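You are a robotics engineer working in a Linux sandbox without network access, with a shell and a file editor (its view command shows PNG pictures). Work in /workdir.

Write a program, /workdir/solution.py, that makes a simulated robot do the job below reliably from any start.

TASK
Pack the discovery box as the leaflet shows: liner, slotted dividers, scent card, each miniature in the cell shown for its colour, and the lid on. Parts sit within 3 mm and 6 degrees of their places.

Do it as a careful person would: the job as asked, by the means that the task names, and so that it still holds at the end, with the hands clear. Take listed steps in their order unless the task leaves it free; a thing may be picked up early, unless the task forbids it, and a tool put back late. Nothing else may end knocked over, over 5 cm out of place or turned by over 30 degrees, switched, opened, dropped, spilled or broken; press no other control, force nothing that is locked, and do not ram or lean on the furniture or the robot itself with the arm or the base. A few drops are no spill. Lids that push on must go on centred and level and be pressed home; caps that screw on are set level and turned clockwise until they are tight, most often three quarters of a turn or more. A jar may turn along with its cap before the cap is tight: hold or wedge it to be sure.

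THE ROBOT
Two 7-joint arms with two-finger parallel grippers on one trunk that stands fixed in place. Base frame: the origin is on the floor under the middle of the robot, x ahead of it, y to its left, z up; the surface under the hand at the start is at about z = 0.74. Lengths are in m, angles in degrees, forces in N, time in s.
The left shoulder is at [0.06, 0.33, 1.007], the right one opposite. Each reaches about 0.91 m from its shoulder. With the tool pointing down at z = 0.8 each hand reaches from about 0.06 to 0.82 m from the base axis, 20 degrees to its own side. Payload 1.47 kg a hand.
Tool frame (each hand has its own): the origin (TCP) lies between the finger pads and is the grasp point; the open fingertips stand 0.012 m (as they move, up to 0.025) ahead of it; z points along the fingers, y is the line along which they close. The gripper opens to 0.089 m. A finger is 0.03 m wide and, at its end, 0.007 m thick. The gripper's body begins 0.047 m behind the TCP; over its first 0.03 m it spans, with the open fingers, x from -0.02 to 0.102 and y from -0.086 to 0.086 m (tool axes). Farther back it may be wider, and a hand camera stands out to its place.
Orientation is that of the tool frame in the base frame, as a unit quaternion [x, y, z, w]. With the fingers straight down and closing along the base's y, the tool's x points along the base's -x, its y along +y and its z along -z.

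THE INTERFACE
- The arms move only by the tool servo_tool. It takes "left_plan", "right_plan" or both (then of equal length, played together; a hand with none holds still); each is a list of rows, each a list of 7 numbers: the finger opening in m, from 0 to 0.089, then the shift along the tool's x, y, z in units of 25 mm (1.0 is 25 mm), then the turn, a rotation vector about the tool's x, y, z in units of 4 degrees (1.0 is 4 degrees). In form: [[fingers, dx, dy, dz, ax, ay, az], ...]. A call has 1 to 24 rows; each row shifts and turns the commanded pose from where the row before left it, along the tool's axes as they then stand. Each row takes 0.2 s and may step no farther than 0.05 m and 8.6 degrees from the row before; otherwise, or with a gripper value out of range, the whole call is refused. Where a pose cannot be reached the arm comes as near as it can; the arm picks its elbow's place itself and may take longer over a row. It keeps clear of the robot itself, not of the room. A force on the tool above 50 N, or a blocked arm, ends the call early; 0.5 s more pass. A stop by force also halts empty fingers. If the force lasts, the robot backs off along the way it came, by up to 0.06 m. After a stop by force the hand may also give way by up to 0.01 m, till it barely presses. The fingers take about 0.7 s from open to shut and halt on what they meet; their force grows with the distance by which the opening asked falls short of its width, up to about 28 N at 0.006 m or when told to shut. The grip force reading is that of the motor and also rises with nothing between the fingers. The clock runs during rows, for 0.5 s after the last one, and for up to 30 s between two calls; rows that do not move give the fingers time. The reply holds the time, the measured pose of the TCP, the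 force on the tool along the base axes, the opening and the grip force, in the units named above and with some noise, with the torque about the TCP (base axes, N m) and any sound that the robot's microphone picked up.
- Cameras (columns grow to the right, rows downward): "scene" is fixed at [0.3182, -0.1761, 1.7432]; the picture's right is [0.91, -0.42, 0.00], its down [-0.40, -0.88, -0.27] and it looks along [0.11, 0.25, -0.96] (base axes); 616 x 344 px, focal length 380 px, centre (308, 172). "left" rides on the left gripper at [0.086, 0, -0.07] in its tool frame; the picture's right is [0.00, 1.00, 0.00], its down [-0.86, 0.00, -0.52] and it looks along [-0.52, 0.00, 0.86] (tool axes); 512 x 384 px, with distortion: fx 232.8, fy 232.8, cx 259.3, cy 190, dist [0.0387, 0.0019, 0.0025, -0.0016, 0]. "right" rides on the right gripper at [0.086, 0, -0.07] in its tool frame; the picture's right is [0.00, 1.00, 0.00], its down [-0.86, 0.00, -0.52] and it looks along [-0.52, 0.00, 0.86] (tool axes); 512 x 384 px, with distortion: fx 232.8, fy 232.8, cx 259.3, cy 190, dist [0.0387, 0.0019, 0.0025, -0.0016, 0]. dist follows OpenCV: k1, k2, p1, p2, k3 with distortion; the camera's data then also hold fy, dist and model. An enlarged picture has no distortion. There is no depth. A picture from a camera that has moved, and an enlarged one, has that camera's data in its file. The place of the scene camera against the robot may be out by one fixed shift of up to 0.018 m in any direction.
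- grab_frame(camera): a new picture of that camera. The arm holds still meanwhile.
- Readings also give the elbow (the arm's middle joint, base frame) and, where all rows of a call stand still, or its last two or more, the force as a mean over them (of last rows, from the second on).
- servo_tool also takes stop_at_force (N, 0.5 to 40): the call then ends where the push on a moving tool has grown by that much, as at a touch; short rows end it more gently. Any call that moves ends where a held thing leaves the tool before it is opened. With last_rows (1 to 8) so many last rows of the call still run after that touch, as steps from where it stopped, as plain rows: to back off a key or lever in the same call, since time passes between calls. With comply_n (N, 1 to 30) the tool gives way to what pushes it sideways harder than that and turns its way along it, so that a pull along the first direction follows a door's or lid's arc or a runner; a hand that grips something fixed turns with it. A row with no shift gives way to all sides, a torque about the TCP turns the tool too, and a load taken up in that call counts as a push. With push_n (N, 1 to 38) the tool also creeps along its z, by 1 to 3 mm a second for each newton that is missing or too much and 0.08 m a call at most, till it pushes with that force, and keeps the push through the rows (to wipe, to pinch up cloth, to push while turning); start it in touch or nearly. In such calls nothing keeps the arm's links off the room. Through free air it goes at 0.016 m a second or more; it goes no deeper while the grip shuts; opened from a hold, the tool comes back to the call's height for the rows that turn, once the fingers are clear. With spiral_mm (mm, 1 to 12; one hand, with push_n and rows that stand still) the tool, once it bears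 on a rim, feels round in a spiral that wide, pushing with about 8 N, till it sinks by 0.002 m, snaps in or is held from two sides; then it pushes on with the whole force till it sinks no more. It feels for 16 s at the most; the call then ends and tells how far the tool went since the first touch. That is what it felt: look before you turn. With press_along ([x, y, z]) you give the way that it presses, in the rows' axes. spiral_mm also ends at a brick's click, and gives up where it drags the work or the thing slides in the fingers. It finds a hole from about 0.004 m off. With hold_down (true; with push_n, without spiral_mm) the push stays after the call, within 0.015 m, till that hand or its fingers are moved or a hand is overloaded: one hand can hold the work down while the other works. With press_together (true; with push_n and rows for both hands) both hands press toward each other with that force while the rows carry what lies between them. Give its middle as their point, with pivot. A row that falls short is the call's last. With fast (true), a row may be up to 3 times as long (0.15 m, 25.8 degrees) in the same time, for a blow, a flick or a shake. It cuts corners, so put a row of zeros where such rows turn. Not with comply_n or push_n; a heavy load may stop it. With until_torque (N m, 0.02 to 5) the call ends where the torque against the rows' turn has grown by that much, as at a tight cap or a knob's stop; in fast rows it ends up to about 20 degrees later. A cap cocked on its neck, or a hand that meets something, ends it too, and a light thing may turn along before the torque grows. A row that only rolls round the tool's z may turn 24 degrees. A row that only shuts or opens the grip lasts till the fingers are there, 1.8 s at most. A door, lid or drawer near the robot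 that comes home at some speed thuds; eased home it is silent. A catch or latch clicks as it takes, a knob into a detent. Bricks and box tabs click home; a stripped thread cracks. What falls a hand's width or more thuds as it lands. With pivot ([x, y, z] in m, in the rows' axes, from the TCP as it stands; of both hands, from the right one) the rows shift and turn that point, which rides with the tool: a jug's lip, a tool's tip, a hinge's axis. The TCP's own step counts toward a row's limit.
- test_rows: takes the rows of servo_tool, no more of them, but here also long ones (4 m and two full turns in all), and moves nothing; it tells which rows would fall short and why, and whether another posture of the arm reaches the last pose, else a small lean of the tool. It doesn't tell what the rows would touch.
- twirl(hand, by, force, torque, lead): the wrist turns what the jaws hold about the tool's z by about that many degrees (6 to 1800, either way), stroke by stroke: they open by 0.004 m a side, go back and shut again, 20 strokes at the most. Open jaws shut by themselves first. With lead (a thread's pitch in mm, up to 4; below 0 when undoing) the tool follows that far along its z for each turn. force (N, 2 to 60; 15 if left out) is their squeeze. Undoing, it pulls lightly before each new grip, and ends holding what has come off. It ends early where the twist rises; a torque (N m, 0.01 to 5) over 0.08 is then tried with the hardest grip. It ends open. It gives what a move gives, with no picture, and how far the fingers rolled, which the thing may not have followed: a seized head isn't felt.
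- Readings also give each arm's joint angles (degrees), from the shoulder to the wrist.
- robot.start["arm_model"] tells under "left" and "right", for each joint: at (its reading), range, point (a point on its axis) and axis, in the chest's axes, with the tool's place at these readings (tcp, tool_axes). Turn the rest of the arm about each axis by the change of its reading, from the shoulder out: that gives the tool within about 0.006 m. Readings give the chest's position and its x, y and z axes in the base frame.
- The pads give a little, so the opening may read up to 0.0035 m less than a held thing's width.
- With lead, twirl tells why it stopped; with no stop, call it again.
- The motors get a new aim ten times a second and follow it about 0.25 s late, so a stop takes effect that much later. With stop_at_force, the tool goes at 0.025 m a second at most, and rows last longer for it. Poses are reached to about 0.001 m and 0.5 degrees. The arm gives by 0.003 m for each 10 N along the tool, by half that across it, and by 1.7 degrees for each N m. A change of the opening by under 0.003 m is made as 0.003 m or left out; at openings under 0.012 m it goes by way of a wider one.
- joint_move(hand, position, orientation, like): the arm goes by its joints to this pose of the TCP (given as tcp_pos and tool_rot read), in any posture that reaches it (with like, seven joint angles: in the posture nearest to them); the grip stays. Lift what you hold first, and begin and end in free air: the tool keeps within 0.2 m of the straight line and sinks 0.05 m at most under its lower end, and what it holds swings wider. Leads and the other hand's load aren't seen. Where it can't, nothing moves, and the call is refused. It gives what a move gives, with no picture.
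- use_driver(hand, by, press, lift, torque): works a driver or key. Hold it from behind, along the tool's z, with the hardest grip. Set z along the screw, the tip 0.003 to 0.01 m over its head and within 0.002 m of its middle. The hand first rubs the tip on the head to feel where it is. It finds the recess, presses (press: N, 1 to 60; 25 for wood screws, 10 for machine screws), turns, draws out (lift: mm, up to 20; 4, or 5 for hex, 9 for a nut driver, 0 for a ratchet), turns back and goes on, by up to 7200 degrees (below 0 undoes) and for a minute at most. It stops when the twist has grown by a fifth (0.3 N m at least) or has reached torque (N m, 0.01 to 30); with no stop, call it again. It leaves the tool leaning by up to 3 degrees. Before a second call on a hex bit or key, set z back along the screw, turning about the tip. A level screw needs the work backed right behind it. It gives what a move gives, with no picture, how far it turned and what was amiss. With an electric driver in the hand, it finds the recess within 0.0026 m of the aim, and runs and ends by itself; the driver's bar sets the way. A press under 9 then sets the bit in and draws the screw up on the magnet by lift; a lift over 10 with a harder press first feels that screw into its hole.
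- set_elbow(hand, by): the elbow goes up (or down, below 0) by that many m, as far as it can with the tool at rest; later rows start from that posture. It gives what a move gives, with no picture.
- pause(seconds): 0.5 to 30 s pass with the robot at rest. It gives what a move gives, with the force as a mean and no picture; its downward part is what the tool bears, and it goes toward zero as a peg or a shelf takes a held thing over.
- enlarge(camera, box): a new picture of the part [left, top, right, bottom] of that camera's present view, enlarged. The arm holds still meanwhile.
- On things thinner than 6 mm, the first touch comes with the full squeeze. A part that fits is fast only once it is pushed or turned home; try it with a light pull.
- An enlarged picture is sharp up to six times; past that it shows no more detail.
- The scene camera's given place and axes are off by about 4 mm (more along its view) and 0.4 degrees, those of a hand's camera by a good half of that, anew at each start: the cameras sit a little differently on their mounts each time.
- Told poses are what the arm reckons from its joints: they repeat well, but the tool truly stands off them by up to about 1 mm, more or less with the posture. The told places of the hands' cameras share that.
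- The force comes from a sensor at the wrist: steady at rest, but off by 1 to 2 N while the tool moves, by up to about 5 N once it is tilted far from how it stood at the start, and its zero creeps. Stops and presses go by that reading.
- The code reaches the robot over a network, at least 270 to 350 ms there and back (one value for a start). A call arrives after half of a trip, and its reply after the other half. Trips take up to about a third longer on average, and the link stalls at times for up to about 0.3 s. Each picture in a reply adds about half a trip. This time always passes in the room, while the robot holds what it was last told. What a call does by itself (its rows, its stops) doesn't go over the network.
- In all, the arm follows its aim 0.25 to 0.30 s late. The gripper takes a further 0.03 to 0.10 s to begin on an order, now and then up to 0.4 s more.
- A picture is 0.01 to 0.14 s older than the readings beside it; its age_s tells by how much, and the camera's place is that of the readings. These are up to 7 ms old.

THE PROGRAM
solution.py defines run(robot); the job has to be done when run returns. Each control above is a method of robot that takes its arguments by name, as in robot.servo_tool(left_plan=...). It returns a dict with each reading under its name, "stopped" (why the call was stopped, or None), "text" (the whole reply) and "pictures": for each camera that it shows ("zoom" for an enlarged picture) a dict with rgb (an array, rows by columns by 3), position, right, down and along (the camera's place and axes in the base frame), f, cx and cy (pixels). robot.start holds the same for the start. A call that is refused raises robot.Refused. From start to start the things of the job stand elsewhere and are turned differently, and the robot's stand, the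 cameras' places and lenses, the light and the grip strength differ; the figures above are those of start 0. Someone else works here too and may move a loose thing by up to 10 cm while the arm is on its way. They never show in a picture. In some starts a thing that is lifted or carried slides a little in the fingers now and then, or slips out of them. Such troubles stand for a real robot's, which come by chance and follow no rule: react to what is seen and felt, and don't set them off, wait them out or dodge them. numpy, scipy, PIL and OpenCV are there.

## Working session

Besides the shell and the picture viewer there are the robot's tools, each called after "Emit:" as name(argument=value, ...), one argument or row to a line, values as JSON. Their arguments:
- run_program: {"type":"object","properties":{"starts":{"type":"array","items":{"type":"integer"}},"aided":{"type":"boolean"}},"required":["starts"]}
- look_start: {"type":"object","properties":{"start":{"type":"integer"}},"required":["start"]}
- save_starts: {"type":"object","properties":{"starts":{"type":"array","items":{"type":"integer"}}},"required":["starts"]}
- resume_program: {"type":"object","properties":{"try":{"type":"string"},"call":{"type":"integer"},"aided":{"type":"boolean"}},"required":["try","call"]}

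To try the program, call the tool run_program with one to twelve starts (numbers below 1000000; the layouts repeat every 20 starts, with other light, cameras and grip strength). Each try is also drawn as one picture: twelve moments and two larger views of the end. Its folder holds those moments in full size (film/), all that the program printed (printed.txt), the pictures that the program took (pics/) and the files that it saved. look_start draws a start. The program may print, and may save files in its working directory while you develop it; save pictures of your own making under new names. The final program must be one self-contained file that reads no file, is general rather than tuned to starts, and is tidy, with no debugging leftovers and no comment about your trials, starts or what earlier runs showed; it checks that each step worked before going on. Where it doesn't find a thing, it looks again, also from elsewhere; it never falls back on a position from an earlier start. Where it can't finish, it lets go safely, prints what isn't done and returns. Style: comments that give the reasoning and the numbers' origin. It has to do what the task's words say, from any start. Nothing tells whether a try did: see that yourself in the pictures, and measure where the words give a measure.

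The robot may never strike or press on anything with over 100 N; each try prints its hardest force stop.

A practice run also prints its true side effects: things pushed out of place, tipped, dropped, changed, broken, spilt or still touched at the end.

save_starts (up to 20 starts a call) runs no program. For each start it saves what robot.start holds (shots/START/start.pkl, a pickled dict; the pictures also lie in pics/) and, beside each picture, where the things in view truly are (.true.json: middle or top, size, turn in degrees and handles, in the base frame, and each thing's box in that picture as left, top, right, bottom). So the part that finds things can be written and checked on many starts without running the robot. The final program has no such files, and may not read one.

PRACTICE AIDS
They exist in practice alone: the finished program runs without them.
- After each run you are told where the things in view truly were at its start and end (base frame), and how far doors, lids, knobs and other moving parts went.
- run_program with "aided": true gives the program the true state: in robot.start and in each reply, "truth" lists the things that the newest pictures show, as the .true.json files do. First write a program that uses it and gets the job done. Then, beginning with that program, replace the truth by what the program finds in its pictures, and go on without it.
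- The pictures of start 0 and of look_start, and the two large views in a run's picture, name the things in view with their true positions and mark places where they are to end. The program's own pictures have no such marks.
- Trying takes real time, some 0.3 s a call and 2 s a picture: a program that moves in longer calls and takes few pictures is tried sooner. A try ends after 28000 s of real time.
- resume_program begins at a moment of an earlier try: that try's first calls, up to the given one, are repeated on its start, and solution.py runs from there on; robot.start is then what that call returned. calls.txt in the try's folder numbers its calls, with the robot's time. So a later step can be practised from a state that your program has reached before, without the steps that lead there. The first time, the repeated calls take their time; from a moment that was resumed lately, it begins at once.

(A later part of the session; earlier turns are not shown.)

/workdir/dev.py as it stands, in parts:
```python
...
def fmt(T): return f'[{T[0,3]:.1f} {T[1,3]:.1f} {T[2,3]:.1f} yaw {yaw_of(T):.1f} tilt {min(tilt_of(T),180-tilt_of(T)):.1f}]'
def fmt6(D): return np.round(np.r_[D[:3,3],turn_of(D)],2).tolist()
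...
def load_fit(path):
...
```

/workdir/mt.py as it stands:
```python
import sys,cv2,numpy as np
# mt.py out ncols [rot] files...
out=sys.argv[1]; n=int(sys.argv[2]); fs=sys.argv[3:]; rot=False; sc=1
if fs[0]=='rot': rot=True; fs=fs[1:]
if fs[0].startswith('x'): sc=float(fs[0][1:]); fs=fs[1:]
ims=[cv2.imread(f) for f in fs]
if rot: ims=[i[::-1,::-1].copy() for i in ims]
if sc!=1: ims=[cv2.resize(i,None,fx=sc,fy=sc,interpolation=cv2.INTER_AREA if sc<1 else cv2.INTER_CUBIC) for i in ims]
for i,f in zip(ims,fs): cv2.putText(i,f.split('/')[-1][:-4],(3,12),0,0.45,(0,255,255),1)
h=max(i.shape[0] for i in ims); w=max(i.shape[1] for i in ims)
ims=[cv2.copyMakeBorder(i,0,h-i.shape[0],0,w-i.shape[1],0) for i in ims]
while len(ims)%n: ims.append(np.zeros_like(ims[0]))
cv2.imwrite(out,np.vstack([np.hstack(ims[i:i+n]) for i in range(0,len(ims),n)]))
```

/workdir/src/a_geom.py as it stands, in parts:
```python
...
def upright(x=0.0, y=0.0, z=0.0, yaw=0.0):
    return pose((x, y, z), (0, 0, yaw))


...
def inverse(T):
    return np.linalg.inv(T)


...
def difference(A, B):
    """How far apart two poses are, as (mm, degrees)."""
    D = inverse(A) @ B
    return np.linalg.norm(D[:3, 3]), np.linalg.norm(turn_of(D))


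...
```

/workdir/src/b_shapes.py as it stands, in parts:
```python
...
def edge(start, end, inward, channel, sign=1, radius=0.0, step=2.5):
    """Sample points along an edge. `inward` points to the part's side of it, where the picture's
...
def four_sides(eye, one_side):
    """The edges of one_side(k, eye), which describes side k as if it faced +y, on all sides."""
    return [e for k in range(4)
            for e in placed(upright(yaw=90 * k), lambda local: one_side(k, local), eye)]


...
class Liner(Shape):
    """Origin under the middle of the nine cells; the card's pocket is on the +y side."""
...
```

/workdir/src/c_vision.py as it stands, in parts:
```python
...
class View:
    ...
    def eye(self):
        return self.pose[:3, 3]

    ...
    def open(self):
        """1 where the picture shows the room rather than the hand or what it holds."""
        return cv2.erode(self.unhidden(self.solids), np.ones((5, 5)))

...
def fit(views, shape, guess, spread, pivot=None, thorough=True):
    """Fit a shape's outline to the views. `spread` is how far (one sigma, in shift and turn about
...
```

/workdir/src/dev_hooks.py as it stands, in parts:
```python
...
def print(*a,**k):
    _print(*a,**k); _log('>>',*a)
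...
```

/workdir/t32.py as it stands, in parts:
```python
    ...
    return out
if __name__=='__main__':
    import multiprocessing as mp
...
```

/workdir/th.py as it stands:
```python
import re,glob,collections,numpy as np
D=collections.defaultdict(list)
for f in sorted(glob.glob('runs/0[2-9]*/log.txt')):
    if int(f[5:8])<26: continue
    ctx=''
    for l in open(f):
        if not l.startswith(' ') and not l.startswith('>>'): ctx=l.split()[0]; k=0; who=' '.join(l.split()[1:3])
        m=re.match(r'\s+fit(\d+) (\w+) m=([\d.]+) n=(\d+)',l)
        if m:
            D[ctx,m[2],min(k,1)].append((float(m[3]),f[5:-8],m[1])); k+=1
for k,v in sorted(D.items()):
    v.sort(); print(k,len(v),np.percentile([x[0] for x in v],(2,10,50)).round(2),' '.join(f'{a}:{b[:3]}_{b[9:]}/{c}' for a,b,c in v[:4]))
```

```bash
cd /workdir && python th.py 2>&1 | cut -c1-220; ls runs/04*/fits | grep -c pkl; ls runs | cut -c1-3 | uniq -c | tr '\n' ' '
```

```text
('hand_over', 'Plate', 0) 2 [0.73 0.75 0.86] 0.72:027_603/018 1.0:026_519/027
('line_up', 'Box', 0) 192 [0.62 0.64 0.92] 0.58:045_910/247 0.61:045_910/135 0.62:045_910/045 0.62:045_910/090
('line_up', 'Lid', 1) 115 [0.77 0.94 0.99] 0.6:027_616/077 0.73:027_616/078 0.77:026_518/081 0.78:045_907/077
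('line_up', 'Liner', 0) 776 [0.76 0.88 0.97] 0.47:028_600/019 0.71:031_707/051 0.73:045_904/061 0.74:045_910/318
('line_up', 'Liner', 1) 993 [0.61 0.86 0.97] 0.11:027_615/046 0.21:027_615/008 0.22:027_615/047 0.28:027_602/008
('line_up', 'Miniature', 1) 646 [0.59 0.78 0.96] 0.38:031_710/043 0.46:027_608/064 0.46:045_912/052 0.47:027_612/067
('line_up', 'Plate', 1) 412 [0.8  0.86 0.94] 0.76:026_505/035 0.78:045_901/011 0.79:045_900/039 0.8:026_501/018
('locate', 'Box', 0) 70 [0.86 0.89 0.97] 0.73:045_910/003 0.86:026_514/004 0.86:045_907/003 0.88:027_609/004
('locate', 'Box', 1) 1 [0.96 0.96 0.96] 0.96:045_910/249
('locate', 'Lid', 0) 118 [0.82 0.9  1.  ] 0.8:041_800/002 0.81:031_700/002 0.82:045_900/001 0.83:030_600/004
('locate', 'Liner', 0) 154 [1. 1. 1.] 0.55:028_600/020 1.0:026_501/003 1.0:026_501/005 1.0:026_504/004
('locate', 'Liner', 1) 6 [0.56 0.58 0.76] 0.56:028_600/022 0.6:045_910/251 0.61:028_600/021 0.92:045_910/250
('locate', 'Plate', 1) 280 [0.95 0.97 0.99] 0.86:027_611/009 0.86:030_611/021 0.86:045_911/017 0.88:045_901/009
('locate', 'Rack', 0) 280 [0.94 0.98 0.99] 0.88:027_603/026 0.89:026_501/022 0.93:031_701/009 0.93:031_709/014
('locate_miniature', 'Miniature', 0) 414 [0.58 0.84 0.98] 0.02:031_708/062 0.42:031_708/077 0.43:045_900/080 0.5:031_702/070
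('overview', 'Liner', 0) 1 [0.63 0.63 0.63] 0.63:028_600/023
('overview', 'Liner', 1) 1 [0.54 0.54 0.54] 0.54:028_600/024
('press', 'Liner', 0) 41 [0.41 0.98 1.  ] 0.39:030_600/014 0.42:030_615/012 0.59:030_611/013 0.75:041_809/008
('read_leaflet', 'Leaflet', 0) 61 [0.76 0.96 1.  ] 0.54:028_603/001 0.74:041_805/009 0.86:041_809/001 0.96:026_504/001
('read_leaflet', 'Leaflet', 1) 34 [0.59 0.66 0.98] 0.58:041_805/003 0.6:041_805/007 0.66:027_603/003 0.66:027_603/004
('shove', 'Plate', 0) 26 [0.55 0.68 1.  ] 0.52:041_805/048 0.59:041_813/044 0.6:041_813/047 0.77:041_813/043
1881
      1 002       1 003       1 004       1 005       1 006       1 007       2 008       9 009       9 010       4 011       1 012       4 013       4 014       1 015       8 016       8 017       1 018       1 019       1 021       1 022       6 023       1 024       6 025       8 026      12 027       6 028       3 029       4 030      12 031       1 032       1 033       1 034       1 035       1 036       1 037       1 038       1 039       1 040      12 041       1 042       1 043       1 044      12 045 
```

```bash
cd /workdir && cat > ti.py <<'E'
from dev import *
import re
for f in ['003_Box','005_Box','007_Box']:
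    d=load_fit(f'runs/045_start910/fits/{f}.pkl'); print(f,fmt(d['guess']),fmt(d['result']),d['matched'])
    for sp in [(2,2,1.2,1,1,2),(3,3,1.2,1,1,2),(4,4,1,1,1,2),(6,6,1,0.7,0.7,2)]:
        for turn in (0,90):
            t=time.time(); r=fit(d['views'],d['shape'],d['guess']@upright(yaw=turn),sp); print('  ',sp,turn,f'{r.matched:.2f} {r.count}',fmt(r.pose),f'{time.time()-t:.1f}s')
for f in ['316_Liner','318_Liner','320_Liner','323_Liner']:
    d=load_fit(f'runs/045_start910/fits/{f}.pkl'); print(f,fmt(d['guess']),fmt(d['result']),d['matched'])
    for sp in [(1.5,1.5,.7,.5,.5,.8),(3,3,.7,.5,.5,.8),(5,5,.7,.5,.5,1)]:
        t=time.time(); r=fit(d['views'],d['shape'],d['guess'],sp); print('  ',sp,f'{r.matched:.2f} {r.count}',fmt(r.pose),f'{time.time()-t:.1f}s')
E
python ti.py
```

```text
003_Box [506.5 -87.5 741.0 yaw 84.0 tilt 0.0] [507.2 -91.5 735.8 yaw 85.0 tilt 1.2] 0.7316017316017316
   (2, 2, 1.2, 1, 1, 2) 0 0.73 231.0 [507.7 -91.2 736.7 yaw 85.1 tilt 1.6] 0.4s
   (2, 2, 1.2, 1, 1, 2) 90 0.95 231.0 [512.4 -86.0 744.5 yaw 174.9 tilt 0.2] 0.4s
   (3, 3, 1.2, 1, 1, 2) 0 0.73 231.0 [507.7 -91.2 736.7 yaw 85.1 tilt 1.5] 0.4s
   (3, 3, 1.2, 1, 1, 2) 90 0.94 231.0 [512.4 -86.0 744.5 yaw 174.9 tilt 0.2] 0.4s
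   (4, 4, 1, 1, 1, 2) 0 0.73 231.0 [508.0 -91.0 737.4 yaw 85.2 tilt 1.9] 0.4s
   (4, 4, 1, 1, 1, 2) 90 0.95 231.0 [512.4 -86.0 744.5 yaw 174.9 tilt 0.2] 0.5s
   (6, 6, 1, 0.7, 0.7, 2) 0 0.73 231.0 [507.8 -91.2 736.8 yaw 85.1 tilt 1.5] 0.5s
   (6, 6, 1, 0.7, 0.7, 2) 90 0.94 231.0 [512.4 -86.0 744.5 yaw 174.9 tilt 0.2] 0.4s
005_Box [507.2 -91.5 735.8 yaw 85.0 tilt 1.2] [510.1 -89.4 736.7 yaw 84.9 tilt 0.6] 0.7123287671232876
   (2, 2, 1.2, 1, 1, 2) 0 0.70 219.0 [510.1 -89.4 736.7 yaw 84.8 tilt 0.5] 0.5s
   (2, 2, 1.2, 1, 1, 2) 90 0.78 153.0 [506.6 -86.3 735.7 yaw 174.9 tilt 1.5] 0.5s
   (3, 3, 1.2, 1, 1, 2) 0 0.70 219.0 [510.1 -89.4 736.8 yaw 84.8 tilt 0.6] 0.6s
   (3, 3, 1.2, 1, 1, 2) 90 0.77 153.0 [506.6 -86.3 735.7 yaw 174.9 tilt 1.5] 0.8s
   (4, 4, 1, 1, 1, 2) 0 0.70 219.0 [510.1 -89.4 736.7 yaw 84.8 tilt 0.5] 0.8s
   (4, 4, 1, 1, 1, 2) 90 0.77 153.0 [506.6 -86.3 735.6 yaw 174.9 tilt 1.5] 0.8s
   (6, 6, 1, 0.7, 0.7, 2) 0 0.70 219.0 [510.2 -89.4 736.8 yaw 84.8 tilt 0.7] 0.8s
   (6, 6, 1, 0.7, 0.7, 2) 90 0.78 153.0 [506.6 -86.3 735.7 yaw 174.9 tilt 1.4] 0.8s
007_Box [510.1 -89.4 736.7 yaw 84.9 tilt 0.6] [509.8 -89.2 736.7 yaw 84.8 tilt 0.6] 0.6425339366515838
   (2, 2, 1.2, 1, 1, 2) 0 0.64 221.0 [509.8 -89.1 736.7 yaw 84.7 tilt 0.5] 0.9s
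   (2, 2, 1.2, 1, 1, 2) 90 0.65 191.0 [506.9 -86.0 736.4 yaw 174.8 tilt 1.1] 0.9s
   (3, 3, 1.2, 1, 1, 2) 0 0.64 221.0 [509.8 -89.1 736.6 yaw 84.7 tilt 0.5] 0.9s
   (3, 3, 1.2, 1, 1, 2) 90 0.65 191.0 [506.8 -86.0 736.3 yaw 174.8 tilt 1.0] 0.9s
   (4, 4, 1, 1, 1, 2) 0 0.64 221.0 [509.8 -89.1 736.6 yaw 84.7 tilt 0.5] 0.8s
   (4, 4, 1, 1, 1, 2) 90 0.65 191.0 [506.8 -86.0 736.3 yaw 174.8 tilt 1.1] 0.8s
   (6, 6, 1, 0.7, 0.7, 2) 0 0.64 221.0 [509.8 -89.2 736.7 yaw 84.7 tilt 0.5] 0.9s
   (6, 6, 1, 0.7, 0.7, 2) 90 0.65 191.0 [506.8 -86.0 736.3 yaw 174.8 tilt 0.9] 0.8s
316_Liner [500.0 -86.3 747.1 yaw 168.7 tilt 1.5] [504.1 -87.5 746.6 yaw 168.6 tilt 1.0] 0.9324324324324325
   (1.5, 1.5, 0.7, 0.5, 0.5, 0.8) 0.93 74.0 [504.1 -87.5 746.6 yaw 168.6 tilt 1.0] 0.8s
   (3, 3, 0.7, 0.5, 0.5, 0.8) 0.92 74.0 [504.9 -87.2 747.1 yaw 168.7 tilt 1.2] 0.8s
   (5, 5, 0.7, 0.5, 0.5, 1) 0.91 67.0 [500.6 -86.3 747.1 yaw 168.7 tilt 1.3] 0.6s
318_Liner [504.1 -87.5 746.6 yaw 168.6 tilt 1.0] [506.8 -87.6 746.9 yaw 168.6 tilt 1.0] 0.7364864864864865
   (1.5, 1.5, 0.7, 0.5, 0.5, 0.8) 0.79 152.0 [511.6 -88.6 746.9 yaw 168.4 tilt 0.6] 0.8s
   (3, 3, 0.7, 0.5, 0.5, 0.8) 0.87 148.0 [500.0 -86.2 746.8 yaw 168.7 tilt 1.3] 0.8s
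   (5, 5, 0.7, 0.5, 0.5, 1) 0.87 148.0 [500.0 -86.2 746.8 yaw 168.7 tilt 1.3] 0.8s
320_Liner [506.8 -87.6 746.9 yaw 168.6 tilt 1.0] [512.1 -88.7 747.2 yaw 168.5 tilt 0.9] 0.7814569536423841
   (1.5, 1.5, 0.7, 0.5, 0.5, 0.8) 0.88 150.0 [500.6 -86.3 747.2 yaw 168.5 tilt 1.5] 0.9s
   (3, 3, 0.7, 0.5, 0.5, 0.8) 0.87 150.0 [500.4 -86.3 747.1 yaw 168.5 tilt 1.4] 0.9s
   (5, 5, 0.7, 0.5, 0.5, 1) 0.88 150.0 [500.4 -86.3 747.1 yaw 168.5 tilt 1.3] 0.8s
323_Liner [512.1 -88.7 747.2 yaw 168.5 tilt 0.9] [512.7 -88.6 747.1 yaw 168.5 tilt 1.2] 0.7635135135135135
   (1.5, 1.5, 0.7, 0.5, 0.5, 0.8) 0.76 148.0 [512.7 -88.6 747.1 yaw 168.5 tilt 1.2] 0.8s
   (3, 3, 0.7, 0.5, 0.5, 0.8) 0.84 148.0 [507.7 -87.6 747.0 yaw 168.5 tilt 1.4] 0.9s
   (5, 5, 0.7, 0.5, 0.5, 1) 0.87 134.0 [500.5 -86.1 746.9 yaw 168.5 tilt 1.4] 0.9s
```

```bash
cd /workdir && python mt.py v/a.png 2 runs/045_start910/fits/003_Box.jpg runs/045_start910/fits/249_Box.jpg runs/045_start910/fits/316_Liner.jpg runs/045_start910/fits/318_Liner.jpg
```

```text
(no output)
```

View /workdir/v/a.png

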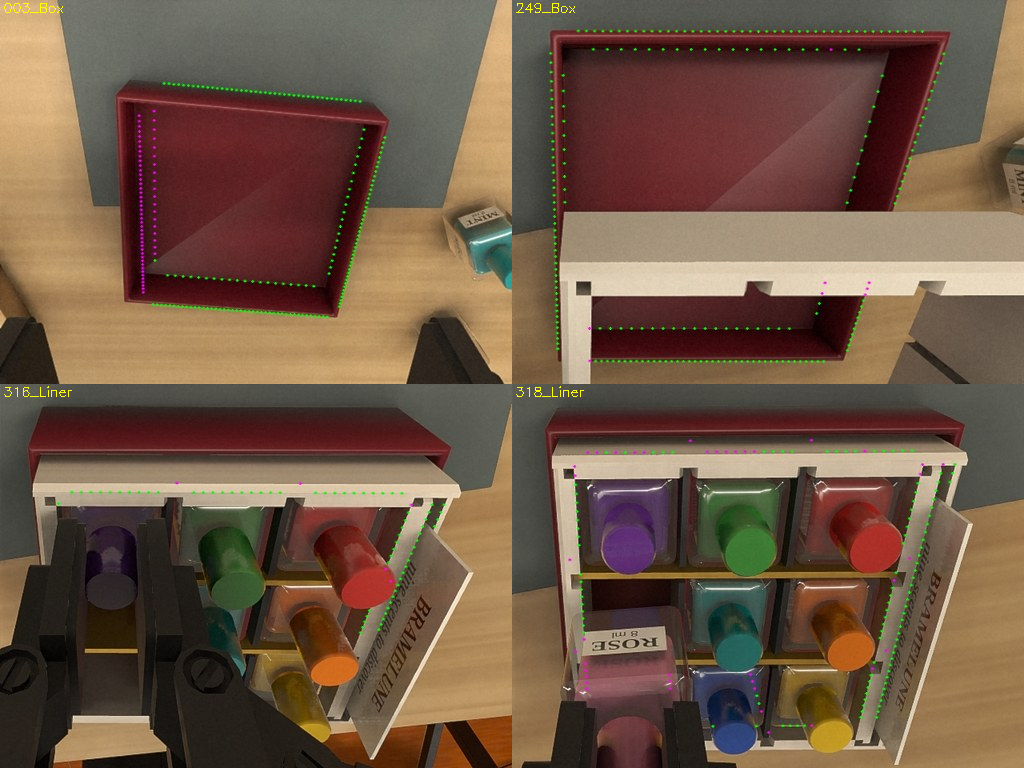

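```bash
cd /workdir && cat > tj.py <<'E'
# robustness of the liner-as-base fit to a wrong guess: present outline against one with outer edges
from dev import *
import re,random
def contexts(pat):
    out=[]
    for f in sorted(glob.glob(pat+'/log.txt')):
        ctx=''
        for l in open(f):
            if not l.startswith(' ') and not l.startswith('>>'): ctx=l.split()[0]; k=0
            m=re.match(r'\s+fit(\d+) (\w+) m=([\d.]+) n=(\d+)',l)
            if m:
                out.append((ctx,m[2],k,float(m[3]),int(m[4]),f[:-7]+f'fits/{m[1]}_{m[2]}.pkl')); k+=1
    return out
class Liner2(Liner):
    def outline(self,eye):
        def side(k,eye):
            out=60.3 if k==0 else 54.5
            return edge((-46,out,40),(46,out,40),-Y,'light') if eye[1]<out else []
        return Liner.outline(self,eye)+four_sides(eye,side)
if __name__=='__main__':
    C=[c for c in contexts('runs/045_*') if c[:3]==('line_up','Liner',0) and '910' not in c[5]]
    random.seed(0); random.shuffle(C); rng=np.random.default_rng(0)
    sp=(1.5,1.5,.7,.5,.5,.8); W=(4,4,.7,.5,.5,1)
    for c in C[:40]:
        d=load_fit(c[5]); R=d['result']; row=[]
        r2=fit(d['views'],Liner2(),d['guess'],sp)
        a=rng.uniform(0,360); off=upright(yaw=a)@upright(rng.uniform(3,9))@upright(yaw=-a)
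        for sh in (Liner(),Liner2()):
            for s in (sp,W):
                r=fit(d['views'],sh,R@off,s); row.append(f'{r.matched:.2f}/{difference(r.pose,R)[0]:4.1f}')
        print(c[5][14:17],c[5][23:26],c[3],f'new {r2.matched:.2f}',fmt6(inverse(R)@r2.pose),f'off {difference(off,np.eye(4))[0]:.1f}',*row,flush=True)
E
time python tj.py
```

```text
902 068 0.99 new 0.91 [-0.03, -0.01, 0.04, 0.03, 0.02, 0.01] off 4.6 0.99/ 0.4 0.99/ 0.2 0.91/ 0.3 0.91/ 0.2
900 075 0.94 new 0.90 [0.49, 0.14, -0.34, 0.01, -0.54, -0.18] off 3.1 0.94/ 0.1 0.94/ 0.1 0.90/ 0.6 0.87/ 0.4
904 019 0.98 new 0.80 [-0.11, 0.12, -0.24, 0.05, 0.04, 0.02] off 8.5 0.40/ 9.0 0.98/ 0.0 0.80/ 0.1 0.80/ 0.3
912 039 0.94 new 0.82 [-0.02, -0.01, -0.02, 0.11, 0.08, 0.01] off 7.4 0.65/ 7.5 0.94/ 0.0 0.82/ 0.2 0.82/ 0.0
912 062 0.96 new 0.98 [0.03, 0.17, -0.53, 0.1, -0.06, 0.02] off 8.6 0.65/ 6.5 0.96/ 0.0 0.97/ 0.6 0.98/ 0.6
902 077 0.93 new 0.85 [-0.18, -0.1, 0.16, -0.05, 0.02, -0.01] off 3.0 0.93/ 0.1 0.93/ 0.0 0.85/ 0.3 0.85/ 0.2
902 010 1.0 new 0.82 [0.12, 0.28, -1.06, 0.08, 0.16, -0.0] off 3.2 1.00/ 0.0 1.00/ 0.1 0.86/ 1.0 0.83/ 1.0
901 065 0.86 new 0.73 [-0.3, 0.04, -0.12, -0.02, 0.24, 0.27] off 4.1 0.85/ 0.3 0.81/ 0.0 0.64/ 0.2 0.74/ 0.8
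906 032 1.0 new 0.77 [0.08, -0.08, -1.51, 0.17, 0.23, -0.01] off 6.2 1.00/ 0.3 1.00/ 0.0 0.78/ 1.9 0.77/ 1.5
907 072 0.89 new 0.89 [0.26, 0.44, -0.4, 0.5, -0.28, 0.04] off 5.5 0.81/ 6.3 0.89/ 0.0 0.79/ 6.5 0.89/ 0.8
912 022 1.0 new 0.78 [-0.1, 0.19, -0.27, 0.11, 0.01, -0.02] off 3.7 1.00/ 0.0 1.00/ 0.0 0.78/ 0.3 0.78/ 0.4
904 048 0.9 new 0.75 [0.25, 0.21, -0.54, 0.37, -0.28, 0.11] off 6.9 0.90/ 0.6 0.70/ 3.2 0.74/ 1.3 0.55/ 3.7
917 036 0.86 new 0.64 [0.08, 0.29, -0.35, 0.38, 0.09, 0.13] off 5.3 0.87/ 0.2 0.74/ 2.7 0.67/ 1.1 0.57/ 3.2
903 056 0.99 new 0.96 [0.0, -0.2, -0.36, -0.13, -0.01, -0.0] off 8.9 0.78/ 6.3 1.00/ 0.0 0.58/ 5.9 0.96/ 0.5
903 042 0.99 new 0.96 [-0.03, -0.18, -0.47, 0.01, 0.03, -0.01] off 6.9 0.96/ 0.8 0.99/ 0.1 0.94/ 1.1 0.95/ 0.8
907 010 0.99 new 0.82 [-0.35, 0.35, -1.25, 0.13, 0.01, 0.02] off 5.3 0.99/ 0.1 0.99/ 0.0 0.82/ 0.1 0.82/ 0.1
902 025 0.96 new 0.75 [0.1, 0.2, -0.29, 0.11, -0.04, 0.02] off 7.3 0.96/ 0.2 0.96/ 0.0 0.83/ 1.0 0.75/ 0.4
912 029 0.99 new 0.85 [-0.0, 0.62, -0.76, 0.41, -0.09, -0.07] off 4.9 0.99/ 0.1 0.99/ 0.1 0.85/ 1.0 0.77/ 0.4
900 042 0.93 new 0.82 [-0.04, 0.01, -0.01, 0.13, 0.1, 0.01] off 8.3 0.75/ 7.1 0.93/ 0.1 0.57/ 5.2 0.83/ 0.1
903 029 0.96 new 0.89 [-0.07, 0.1, -0.58, 0.26, 0.16, -0.06] off 5.1 0.97/ 0.1 0.97/ 0.0 0.80/ 1.1 0.80/ 1.0
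901 061 0.93 new 0.76 [-0.01, 0.07, -0.1, 0.05, -0.03, -0.01] off 4.9 0.93/ 0.2 0.93/ 0.1 0.76/ 0.2 0.76/ 0.2
815 034 0.91 new 0.75 [-0.27, -0.25, -0.77, 0.01, 0.21, 0.04] off 5.0 0.91/ 0.4 0.90/ 0.3 0.70/ 1.0 0.70/ 8.9
901 052 0.89 new 0.91 [-0.26, 0.44, -0.56, 0.32, 0.27, 0.14] off 8.3 0.37/10.2 0.89/ 0.1 0.76/ 1.3 0.72/ 0.2
911 048 0.92 new 0.91 [0.04, 0.13, -0.26, 0.31, -0.01, 0.02] off 6.7 0.51/ 6.9 0.92/ 0.0 0.75/ 7.2 0.91/ 0.4
917 030 0.99 new 0.78 [0.03, 0.07, 0.03, 0.08, -0.03, -0.01] off 8.0 0.77/10.5 0.98/ 0.1 0.67/10.4 0.80/ 0.9
902 063 0.97 new 0.76 [-0.02, 0.08, -0.15, 0.06, -0.04, -0.03] off 4.4 0.97/ 0.1 0.97/ 0.1 0.77/ 0.1 0.76/ 0.2
917 052 0.93 new 0.86 [0.01, 0.12, -0.23, 0.08, 0.1, 0.02] off 3.4 0.95/ 0.1 0.94/ 0.1 0.88/ 0.8 0.86/ 0.2
906 040 0.9 new 0.95 [-0.01, 0.13, -0.33, 0.24, 0.03, 0.01] off 3.9 0.90/ 0.1 0.90/ 0.1 0.95/ 0.5 0.94/ 0.4
912 034 1.0 new 0.77 [0.11, 0.5, -0.92, 0.75, 0.09, -0.01] off 7.8 0.76/ 9.8 1.00/ 0.0 0.60/ 9.7 0.77/ 1.4
906 075 1.0 new 1.00 [0.06, 0.2, -0.44, 0.07, -0.09, 0.02] off 3.3 1.00/ 0.1 1.00/ 0.0 1.00/ 0.5 1.00/ 0.4
900 088 0.96 new 0.98 [-0.08, 0.15, -0.34, 0.06, 0.08, -0.0] off 4.2 0.96/ 0.2 0.96/ 0.0 0.97/ 0.6 0.98/ 0.5
911 033 0.99 new 0.88 [-0.06, 0.66, -0.83, 0.45, -0.02, -0.04] off 6.5 0.99/ 0.1 0.99/ 0.0 0.77/ 0.6 0.77/ 0.4
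917 025 1.0 new 0.78 [0.14, 0.22, -0.33, 0.14, -0.04, 0.04] off 7.0 1.00/ 0.2 1.00/ 0.0 0.84/ 1.3 0.78/ 0.4
904 075 0.9 new 0.79 [0.06, -0.02, 0.02, -0.01, -0.04, -0.0] off 8.7 0.57/ 7.1 0.89/ 0.1 0.38/ 7.3 0.78/ 0.1
912 015 0.98 new 0.80 [0.1, 0.12, -0.24, 0.05, -0.02, -0.0] off 3.6 0.98/ 0.1 0.98/ 0.1 0.80/ 0.5 0.80/ 0.5
906 036 0.93 new 0.82 [-0.14, -0.06, 0.1, 0.09, 0.14, 0.03] off 8.6 0.49/11.7 0.94/ 0.0 0.83/ 0.4 0.82/ 0.2
901 017 0.99 new 0.81 [0.17, 0.13, -0.28, 0.02, -0.08, -0.03] off 8.7 0.79/10.2 0.99/ 0.0 0.68/10.2 0.81/ 0.3
906 022 1.0 new 0.79 [-0.12, 0.2, -0.3, 0.12, 0.04, -0.02] off 5.6 1.00/ 0.1 1.00/ 0.0 0.79/ 0.5 0.79/ 0.4
815 020 0.99 new 0.78 [-0.12, 0.21, -0.29, 0.13, -0.0, -0.03] off 9.0 0.62/ 9.8 0.99/ 0.0 0.54/10.1 0.78/ 0.4
901 077 1.0 new 0.86 [-0.04, 0.06, -0.13, 0.03, 0.04, 0.0] off 5.8 0.91/ 7.1 1.00/ 0.1 0.92/ 7.1 0.97/ 0.3
real	2m22.754s
user	2m18.156s
sys	0m0.443s
```

```bash
cd /workdir && cat > tk.py <<'E'
import re,glob,collections,numpy as np
D=collections.defaultdict(list)
for f in sorted(glob.glob('runs/0[2-9]*/log.txt')):
    if int(f[5:8])<26 or '045_start910' in f: continue
    ctx=''; felt=False; base=None; last=None
    for l in open(f):
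        if not l.startswith(' ') and not l.startswith('>>'): ctx=l.split()[0]; k=0; felt=False
        if l.startswith('   feel'): felt=True
        m=re.match(r'\s+fit(\d+) (\w+) m=([\d.]+) n=(\d+).*d=(\[.*\])',l)
        if m:
            if ctx=='line_up' and (k==0 or felt): D[m[2],felt].append((float(m[3]),f[5:-8],m[1],int(m[4]),np.linalg.norm(eval(m[5])[:2])))
            k+=1
for k,v in sorted(D.items()):
    v.sort(); print(k,len(v),np.percentile([x[0] for x in v],(1,2,5,10,50)).round(2),'n',np.percentile([x[3] for x in v],(1,10,50)),'shift',np.percentile([x[4] for x in v],(50,90,99,100)).round(1)); print('   ',' '.join(f'{a}:{b[:3]}_{b[9:]}/{c}' for a,b,c,n,s in v[:10]))
    v.sort(key=lambda x:-x[4]); print('   ',' '.join(f'{s:.1f}({a}):{b[:3]}_{b[9:]}/{c}' for a,b,c,n,s in v[:10]))
E
python tk.py
```

```text
('Box', False) 125 [0.84 0.84 0.86 0.89 0.96] n [192.48 201.   219.  ] shift [0.5 2.1 3.2 3.5]
    0.81:029_602/006 0.84:027_602/006 0.84:041_819/006 0.85:045_907/005 0.86:026_514/006 0.86:027_615/045 0.86:031_710/006 0.87:027_616/006 0.87:030_602/008 0.88:031_708/006
    3.5(0.86):026_514/006 3.3(0.95):045_901/005 2.9(0.92):028_602/006 2.8(0.94):045_902/005 2.8(0.84):027_602/006 2.6(0.99):029_615/013 2.6(0.94):031_709/006 2.5(0.86):031_710/006 2.2(0.92):030_600/016 2.2(0.98):031_701/006
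('Lid', True) 50 [0.91 0.92 0.94 0.96 0.99] n [256. 256. 258.] shift [1.2 2.3 2.7 2.9]
    0.91:041_802/041 0.92:045_902/083 0.94:031_702/079 0.94:041_809/041 0.95:026_519/085 0.96:041_819/040 0.96:045_912/090 0.97:031_709/075 0.97:041_804/039 0.97:041_808/040
    2.9(0.94):041_809/041 2.4(0.98):045_907/080 2.4(0.99):027_608/085 2.4(1.0):045_917/086 2.3(1.0):031_705/081 2.3(1.0):041_814/052 2.1(1.0):045_904/081 2.1(1.0):026_505/082 2.0(0.99):031_706/096 2.0(1.0):026_501/087
('Liner', False) 729 [0.77 0.79 0.86 0.9  0.97] n [ 80. 100. 150.] shift [0.5 1.5 2.5 5.3]
    0.47:028_600/019 0.71:031_707/051 0.73:045_904/061 0.75:027_603/087 0.75:027_607/067 0.75:045_815/052 0.75:045_904/071 0.77:026_518/080 0.77:026_519/075 0.77:027_603/092
    5.3(0.88):031_708/043 4.2(0.77):027_608/049 3.7(0.89):031_703/055 3.5(0.89):031_703/059 3.1(0.95):045_912/058 2.9(0.97):031_708/072 2.5(0.9):026_517/041 2.5(0.89):031_708/049 2.5(0.77):031_708/083 2.3(0.96):031_708/053
('Liner', True) 622 [0.76 0.79 0.88 0.91 0.97] n [ 45.42  65.   105.  ] shift [0.3 0.7 1.5 3.6]
    0.43:030_602/010 0.67:031_707/076 0.72:027_603/089 0.72:027_606/078 0.75:031_708/087 0.75:045_815/054 0.76:027_609/076 0.77:027_609/071 0.78:026_519/077 0.78:027_603/094
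    3.6(0.83):031_708/047 3.0(0.79):031_708/041 1.6(0.92):031_703/053 1.6(0.75):045_815/054 1.6(0.9):027_608/053 1.6(0.87):031_715/010 1.5(0.83):027_608/047 1.5(0.94):027_609/059 1.4(0.99):026_519/023 1.4(0.92):031_703/081
```

```bash
cd /workdir && grep -h -A8 "^press.*liner" runs/0[34]*/log.txt | grep "fit.* Liner" | awk '{print $3,$4,$7,$11,$14}' | sort -k5 -g | tr '\n' ';'; echo; for f in runs/0[34]*/log.txt; do grep "fit.* Lid" $f | tail -1 | grep -v "n=\(.\|..\) " | awk '{print $3,$7,$11,$14}'; done | sort -k4 -g | tr '\n' ';'; echo;  grep -h "fit.* Rack" runs/0[34]*/log.txt | awk '{print $4}' | sort -t= -k2 -g | head -5; grep -n -B12 -A22 "does not show" runs/045_start911/log.txt | cut -c1-180
```

```text
m=1.00 n=202 746.7 0.2] -1.52,;m=0.98 n=214 745.5 0.3] -1.26,;m=0.42 n=220 745.4 2.0] -0.71,;m=1.00 n=226 746.7 0.6] -0.46,;m=1.00 n=226 746.3 0.1] -0.45,;m=1.00 n=226 745.9 0.9] -0.34,;m=1.00 n=202 746.5 0.4] -0.3,;m=1.00 n=202 746.1 0.1] -0.28,;m=1.00 n=226 746.4 0.3] -0.22,;m=1.00 n=226 745.5 0.3] -0.16,;m=1.00 n=220 746.2 0.5] -0.13,;m=1.00 n=226 746.4 0.0] -0.0,;m=1.00 n=226 745.8 0.7] 0.01,;m=1.00 n=226 746.2 1.4] 0.05,;m=1.00 n=214 746.5 0.2] 0.12,;m=1.00 n=226 746.3 1.7] 0.12,;m=1.00 n=214 746.6 0.2] 0.14,;m=1.00 n=226 746.2 0.2] 0.14,;m=1.00 n=226 746.2 0.1] 0.22,;m=1.00 n=226 746.5 0.0] 0.37,;m=1.00 n=220 746.6 0.3] 0.41,;m=1.00 n=226 746.5 0.2] 0.42,;m=1.00 n=208 746.4 1.0] 0.43,;m=1.00 n=226 746.1 0.2] 0.51,;m=1.00 n=226 746.5 1.6] 0.51,;m=1.00 n=202 746.7 0.3] 0.53,;m=1.00 n=220 746.5 0.3] 0.58,;m=1.00 n=202 747.4 0.4] 0.64,;m=1.00 n=226 746.3 0.2] 0.68,;m=1.00 n=226 746.5 0.2] 0.69,;m=1.00 n=226 746.6 0.0] 0.8,;m=1.00 n=226 746.7 1.6] 0.8,;m=1.00 n=226 748.4 0.2] 0.81,;m=1.00 n=226 747.1 0.5] 0.93,;m=1.00 n=226 744.7 0.0] 1.02,;m=1.00 n=226 746.6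 0.3] 1.09,;m=1.00 n=226 746.5 0.6] 1.15,;m=0.75 n=214 747.0 0.1] 1.24,;m=1.00 n=226 748.5 0.5] 2.2,;m=0.59 n=226 751.2 5.0] 4.65,;m=0.39 n=226 751.1 1.6] 4.89,;
m=1.00 736.2 0.4] -4.77,;m=1.00 771.3 0.2] -2.72,;m=0.98 771.3 0.2] -2.22,;m=1.00 771.3 0.3] -1.97,;m=0.96 771.9 0.9] -1.82,;m=0.98 771.7 0.2] -1.8,;m=0.99 771.6 1.6] -1.8,;m=1.00 772.1 0.3] -1.67,;m=0.99 772.2 0.2] -1.59,;m=0.97 771.9 0.1] -1.44,;m=0.97 772.4 0.1] -1.37,;m=1.00 772.0 0.3] -1.3,;m=1.00 773.7 0.3] -1.3,;m=0.92 772.0 0.5] -1.25,;m=0.94 772.8 0.5] -1.18,;m=1.00 772.5 0.2] -1.16,;m=0.99 772.7 1.6] -1.11,;m=0.99 772.6 0.3] -1.08,;m=0.99 771.5 1.0] -1.05,;m=0.99 773.2 0.4] -1.02,;m=1.00 772.3 0.2] -1.02,;m=1.00 772.5 0.1] -0.99,;m=1.00 772.7 0.1] -0.97,;m=0.98 771.9 1.0] -0.91,;m=0.97 772.2 0.3] -0.8,;m=1.00 772.6 0.1] -0.77,;m=0.99 772.5 0.1] -0.69,;m=0.94 773.0 0.4] -0.56,;m=1.00 772.7 0.1] -0.56,;m=0.99 772.2 1.4] -0.52,;m=1.00 772.3 0.1] -0.32,;m=0.96 770.2 0.0] -0.31,;m=0.95 740.8 0.7] -0.16,;m=0.91 773.4 0.8] -0.02,;m=0.89 741.0 0.6] 0.01,;m=0.83 741.3 1.6] 0.28,;m=1.00 742.5 0.3] 1.46,;m=0.90 742.7 0.3] 1.68,;m=1.00 742.9 1.5] 1.87,;
n=97
n=97
n=97
n=97
n=97
41-   plan left span 6.0 tool [509.6 176.5 786.9 yaw 177.6 tilt 0.3] effort 0.0 place None 0s
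42-pick left liner  c72 j=[-15, 17, 44, 110, -14, 58, 5] [531.8 108.1 913.5 yaw 150.2 tilt 0.3]
43-   feel l 835>787 short=0.0 err=[0.4, 0.5, 0.1] dF=[0.2, -0.2, 0.0] dQ=[0.02, -0.03, 0.02] gap=15.2 c74
44-   feel l 787>807 short=0.0 err=[1.0, -0.0, -0.2] dF=[-0.3, -0.3, -0.8] dQ=[0.05, 0.01, 0.01] gap=6.1 c76
45-line_up left  c76 j=[-18, 19, 37, 126, -18, 39, 30] [510.6 176.5 806.7 yaw 177.7 tilt 0.4]
46-   fit006 Box m=1.00 n=221 [385.9 -79.3 742.9 yaw 75.6 tilt 0.5] d=[-0.15, 0.4, 0.26, 0.36, -0.07, -0.02] 
47-   fit007 Liner m=1.00 n=37 [398.4 -41.2 812.2 yaw 75.8 tilt 0.2] d=[-0.13, 0.31, -0.3, 0.03, 0.21, -0.05] 
48-   feel l 829>813 short=0.0 err=[-0.3, -0.2, -0.2] dF=[-0.5, -0.2, 0.4] dQ=[0.06, -0.05, -0.01] gap=6.1 c84
49-   feel l 813>798 short=0.0 err=[0.0, 0.8, 0.6] dF=[-0.2, -0.2, 0.3] dQ=[0.02, -0.03, -0.01] gap=6.1 c86
50-press left liner  c88 j=[7, 40, 50, 101, -35, 57, -34] [439.0 -93.7 829.0 yaw 75.5 tilt 0.5]
51-   feel l 829>805 short=5.8 err=[-0.2, -0.2, 5.8] dF=[0.4, 0.1, 1.4] dQ=[-0.08, -0.02, -0.02] gap=0.0 c90
52-   fit008 Liner m=1.00 n=226 [391.2 -78.6 748.5 yaw 75.3 tilt 0.5] d=[2.05, -2.06, 2.2, -0.11, -0.36, -0.21] 
53:>> Trouble: the liner does not show in its place.
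54-pack_level liner  c98
55-pack liner  c98
56-locate_fallen liner  c98
57-examine_fallen liner   c98
58-   loose009 Liner m=1.00 n=226 [391.0 -79.1 747.7 yaw 75.4 tilt 0.4] d=[-0.0, 0.0, 0.0, 0.0, 0.0, 0.0] merit 1.04 mid [388. -78. 768.] slots 0.00
59-   plan right span 6.0 tool [441.2 -92.1 793.9 yaw -104.6 tilt 0.4] effort 1.1 place None 0s
60-pick right liner  c105 j=[22, -3, 14, 134, 1, 49, 36] [401.3 -79.8 891.5 yaw 179.9 tilt 0.2]
61-   feel r 835>794 short=0.0 err=[-0.0, -0.3, 0.2] dF=[0.0, 0.0, 0.0] dQ=[0.0, -0.02, 0.01] gap=14.7 c107
62->> Trouble: the fingers missed the liner.
63-locate_fallen liner  c110
64-examine_fallen liner   c110
65-   loose010 Liner m=1.00 n=226 [390.4 -78.6 748.3 yaw 75.6 tilt 0.4] d=[-0.0, 0.0, 0.0, -0.0, -0.0, 0.0] merit 1.04 mid [387. -78. 768.] slots 0.00
66-   plan right span 6.0 tool [402.9 -28.9 795.2 yaw 165.6 tilt 0.4] effort 1.7 place None 0s
67-pick right liner  c117 j=[50, -6, -11, 137, -1, 49, -110] [375.8 -71.3 893.5 yaw -30.1 tilt 0.2]
68-   feel r 834>795 short=0.0 err=[-0.1, 0.4, 1.3] dF=[0.0, 0.1, 0.2] dQ=[-0.03, 0.01, -0.0] gap=15.7 c120
69-   feel r 795>815 short=0.0 err=[-0.3, 0.0, 1.1] dF=[-0.6, -1.5, -2.9] dQ=[-0.04, 0.05, -0.01] gap=6.1 c122
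70-line_up right  c122 j=[48, 11, -7, 131, 2, 37, 54] [402.6 -28.9 816.3 yaw 165.5 tilt 0.5]
71-   fit011 Box m=0.98 n=204 [385.3 -78.4 744.2 yaw 75.2 tilt 0.6] d=[0.71, 0.82, 1.29, 0.14, 0.1, -0.37] 
72-   fit012 Liner m=1.00 n=35 [349.6 -70.5 814.0 yaw 75.2 tilt 0.1] d=[-0.56, 0.58, -0.29, 0.02, 0.32, 0.16] 
73-   feel r 833>817 short=3.6 err=[-0.9, 0.6, 3.6] dF=[0.3, 0.1, 1.1] dQ=[-0.02, -0.07, -0.01] gap=6.1 c129
74-   feel r 821>831 short=0.0 err=[0.6, -0.6, -0.2] dF=[-0.1, 0.2, -1.4] dQ=[-0.02, 0.04, 0.01] gap=6.1 c130
75-line_up right  c130 j=[46, 10, -5, 129, 2, 42, 54] [402.9 -29.0 830.7 yaw 165.5 tilt 1.2]
```

```bash
cd /workdir && sed -n 15,40p runs/045_start911/log.txt | cut -c1-170; grep -h "   mount" runs/0[34]*/log.txt | awk '{print $2}' | sort | uniq -c; for f in runs/0[34]*/log.txt; do grep -q "mount 4" $f && echo $f $(grep -B4 "mount 4" $f | grep -o "calibrate [a-z]*\|locate [a-z]*\|mount.*"); done | cut -c1-200
```

```text
   spot Miniature white 0.93 [386.0 -256.0 740.0 yaw -0.0 tilt 0.0]
read_leaflet c17
calibrate right c21 j=[12, -42, -18, 136, -12, 85, -1] [329.6 -400.4 1060.0 yaw -180.0 tilt 0.2]
locate liner  c21
   spot Liner  0.88 [504.5 126.5 740.0 yaw 88.0 tilt 0.0]
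   fit001 Liner m=1.00 n=226 [503.8 126.4 741.7 yaw 177.7 tilt 0.5] d=[0.68, 0.08, 0.67, -0.1, -0.46, -0.25] 
   joint_move [-14.1, -39.2, -0.3, 135.5, -0.2, 83.9, -14.3] [0.3304, -0.3999, 1.0598] c30
   mount 5 None
locate lid  c39
   spot Lid  0.96 [320.5 -395.5 740.0 yaw 80.0 tilt 0.0]
   fit002 Lid m=1.00 n=258 [323.3 -394.8 741.7 yaw 80.0 tilt 0.5] d=[1.2, -2.59, 0.65, -0.21, -0.46, 0.01] 
   mount 4 ([3.08, 1.63, 1.9], '[321.0 -397.5 741.1 yaw 80.0 tilt 0.0]')
calibrate left c51 j=[-7, -40, -5, 136, -3, 84, -11] [329.8 400.7 1058.9 yaw 179.9 tilt 0.5]
locate liner  c51
   spot Liner  0.65 [508.3 120.9 740.0 yaw 177.7 tilt 0.0]
   fit003 Liner m=1.00 n=214 [507.5 126.2 736.2 yaw 177.6 tilt 0.4] d=[1.04, -5.21, -4.83, 0.24, 0.31, -0.16] 
   mount 5 ([0.82, 1.73, -4.25], '[507.5 125.1 740.7 yaw 177.6 tilt 0.0]')
locate box  c66
   joint_move [-14.1, -39.4, -0.2, 135.6, -0.2, 84.0, -14.3] [0.3297, 0.3997, 1.0598] c68
   spot Box  0.88 [380.5 -83.5 740.0 yaw 76.0 tilt 0.0]
   fit004 Box m=0.93 n=231 [386.3 -79.3 742.6 yaw 75.6 tilt 0.2] d=[5.51, -4.6, 1.62, 0.1, 0.14, -0.43] 
pack_level liner  c70
pack liner  c70
locate liner  c70
   spot Liner  0.83 [508.0 123.6 740.0 yaw 177.6 tilt 0.0]
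   fit005 Liner m=1.00 n=214 [507.7 125.0 740.5 yaw 177.6 tilt 0.3] d=[0.44, -1.34, -0.55, 0.14, 0.25, -0.02] 
      5 4
     76 5
runs/031_start701/log.txt mount 4 ([-1.95, -2.75, 1.99], '[294.9 -143.5 741.0 yaw 0.9 tilt 0.0]')
runs/041_start813/log.txt locate lid mount 4 ([-1.77, 0.67, -4.25], '[348.4 -218.5 740.6 yaw 80.7 tilt 0.0]')
runs/041_start819/log.txt calibrate right locate lid mount 4 ([1.22, -1.19, 5.33], '[346.1 -204.9 741.0 yaw 173.4 tilt 0.0]')
runs/045_start901/log.txt locate lid mount 4 ([-1.46, -0.99, -1.64], '[296.2 -143.7 740.8 yaw 1.3 tilt 0.0]')
runs/045_start911/log.txt mount 5 None locate lid mount 4 ([3.08, 1.63, 1.9], '[321.0 -397.5 741.1 yaw 80.0 tilt 0.0]')
```

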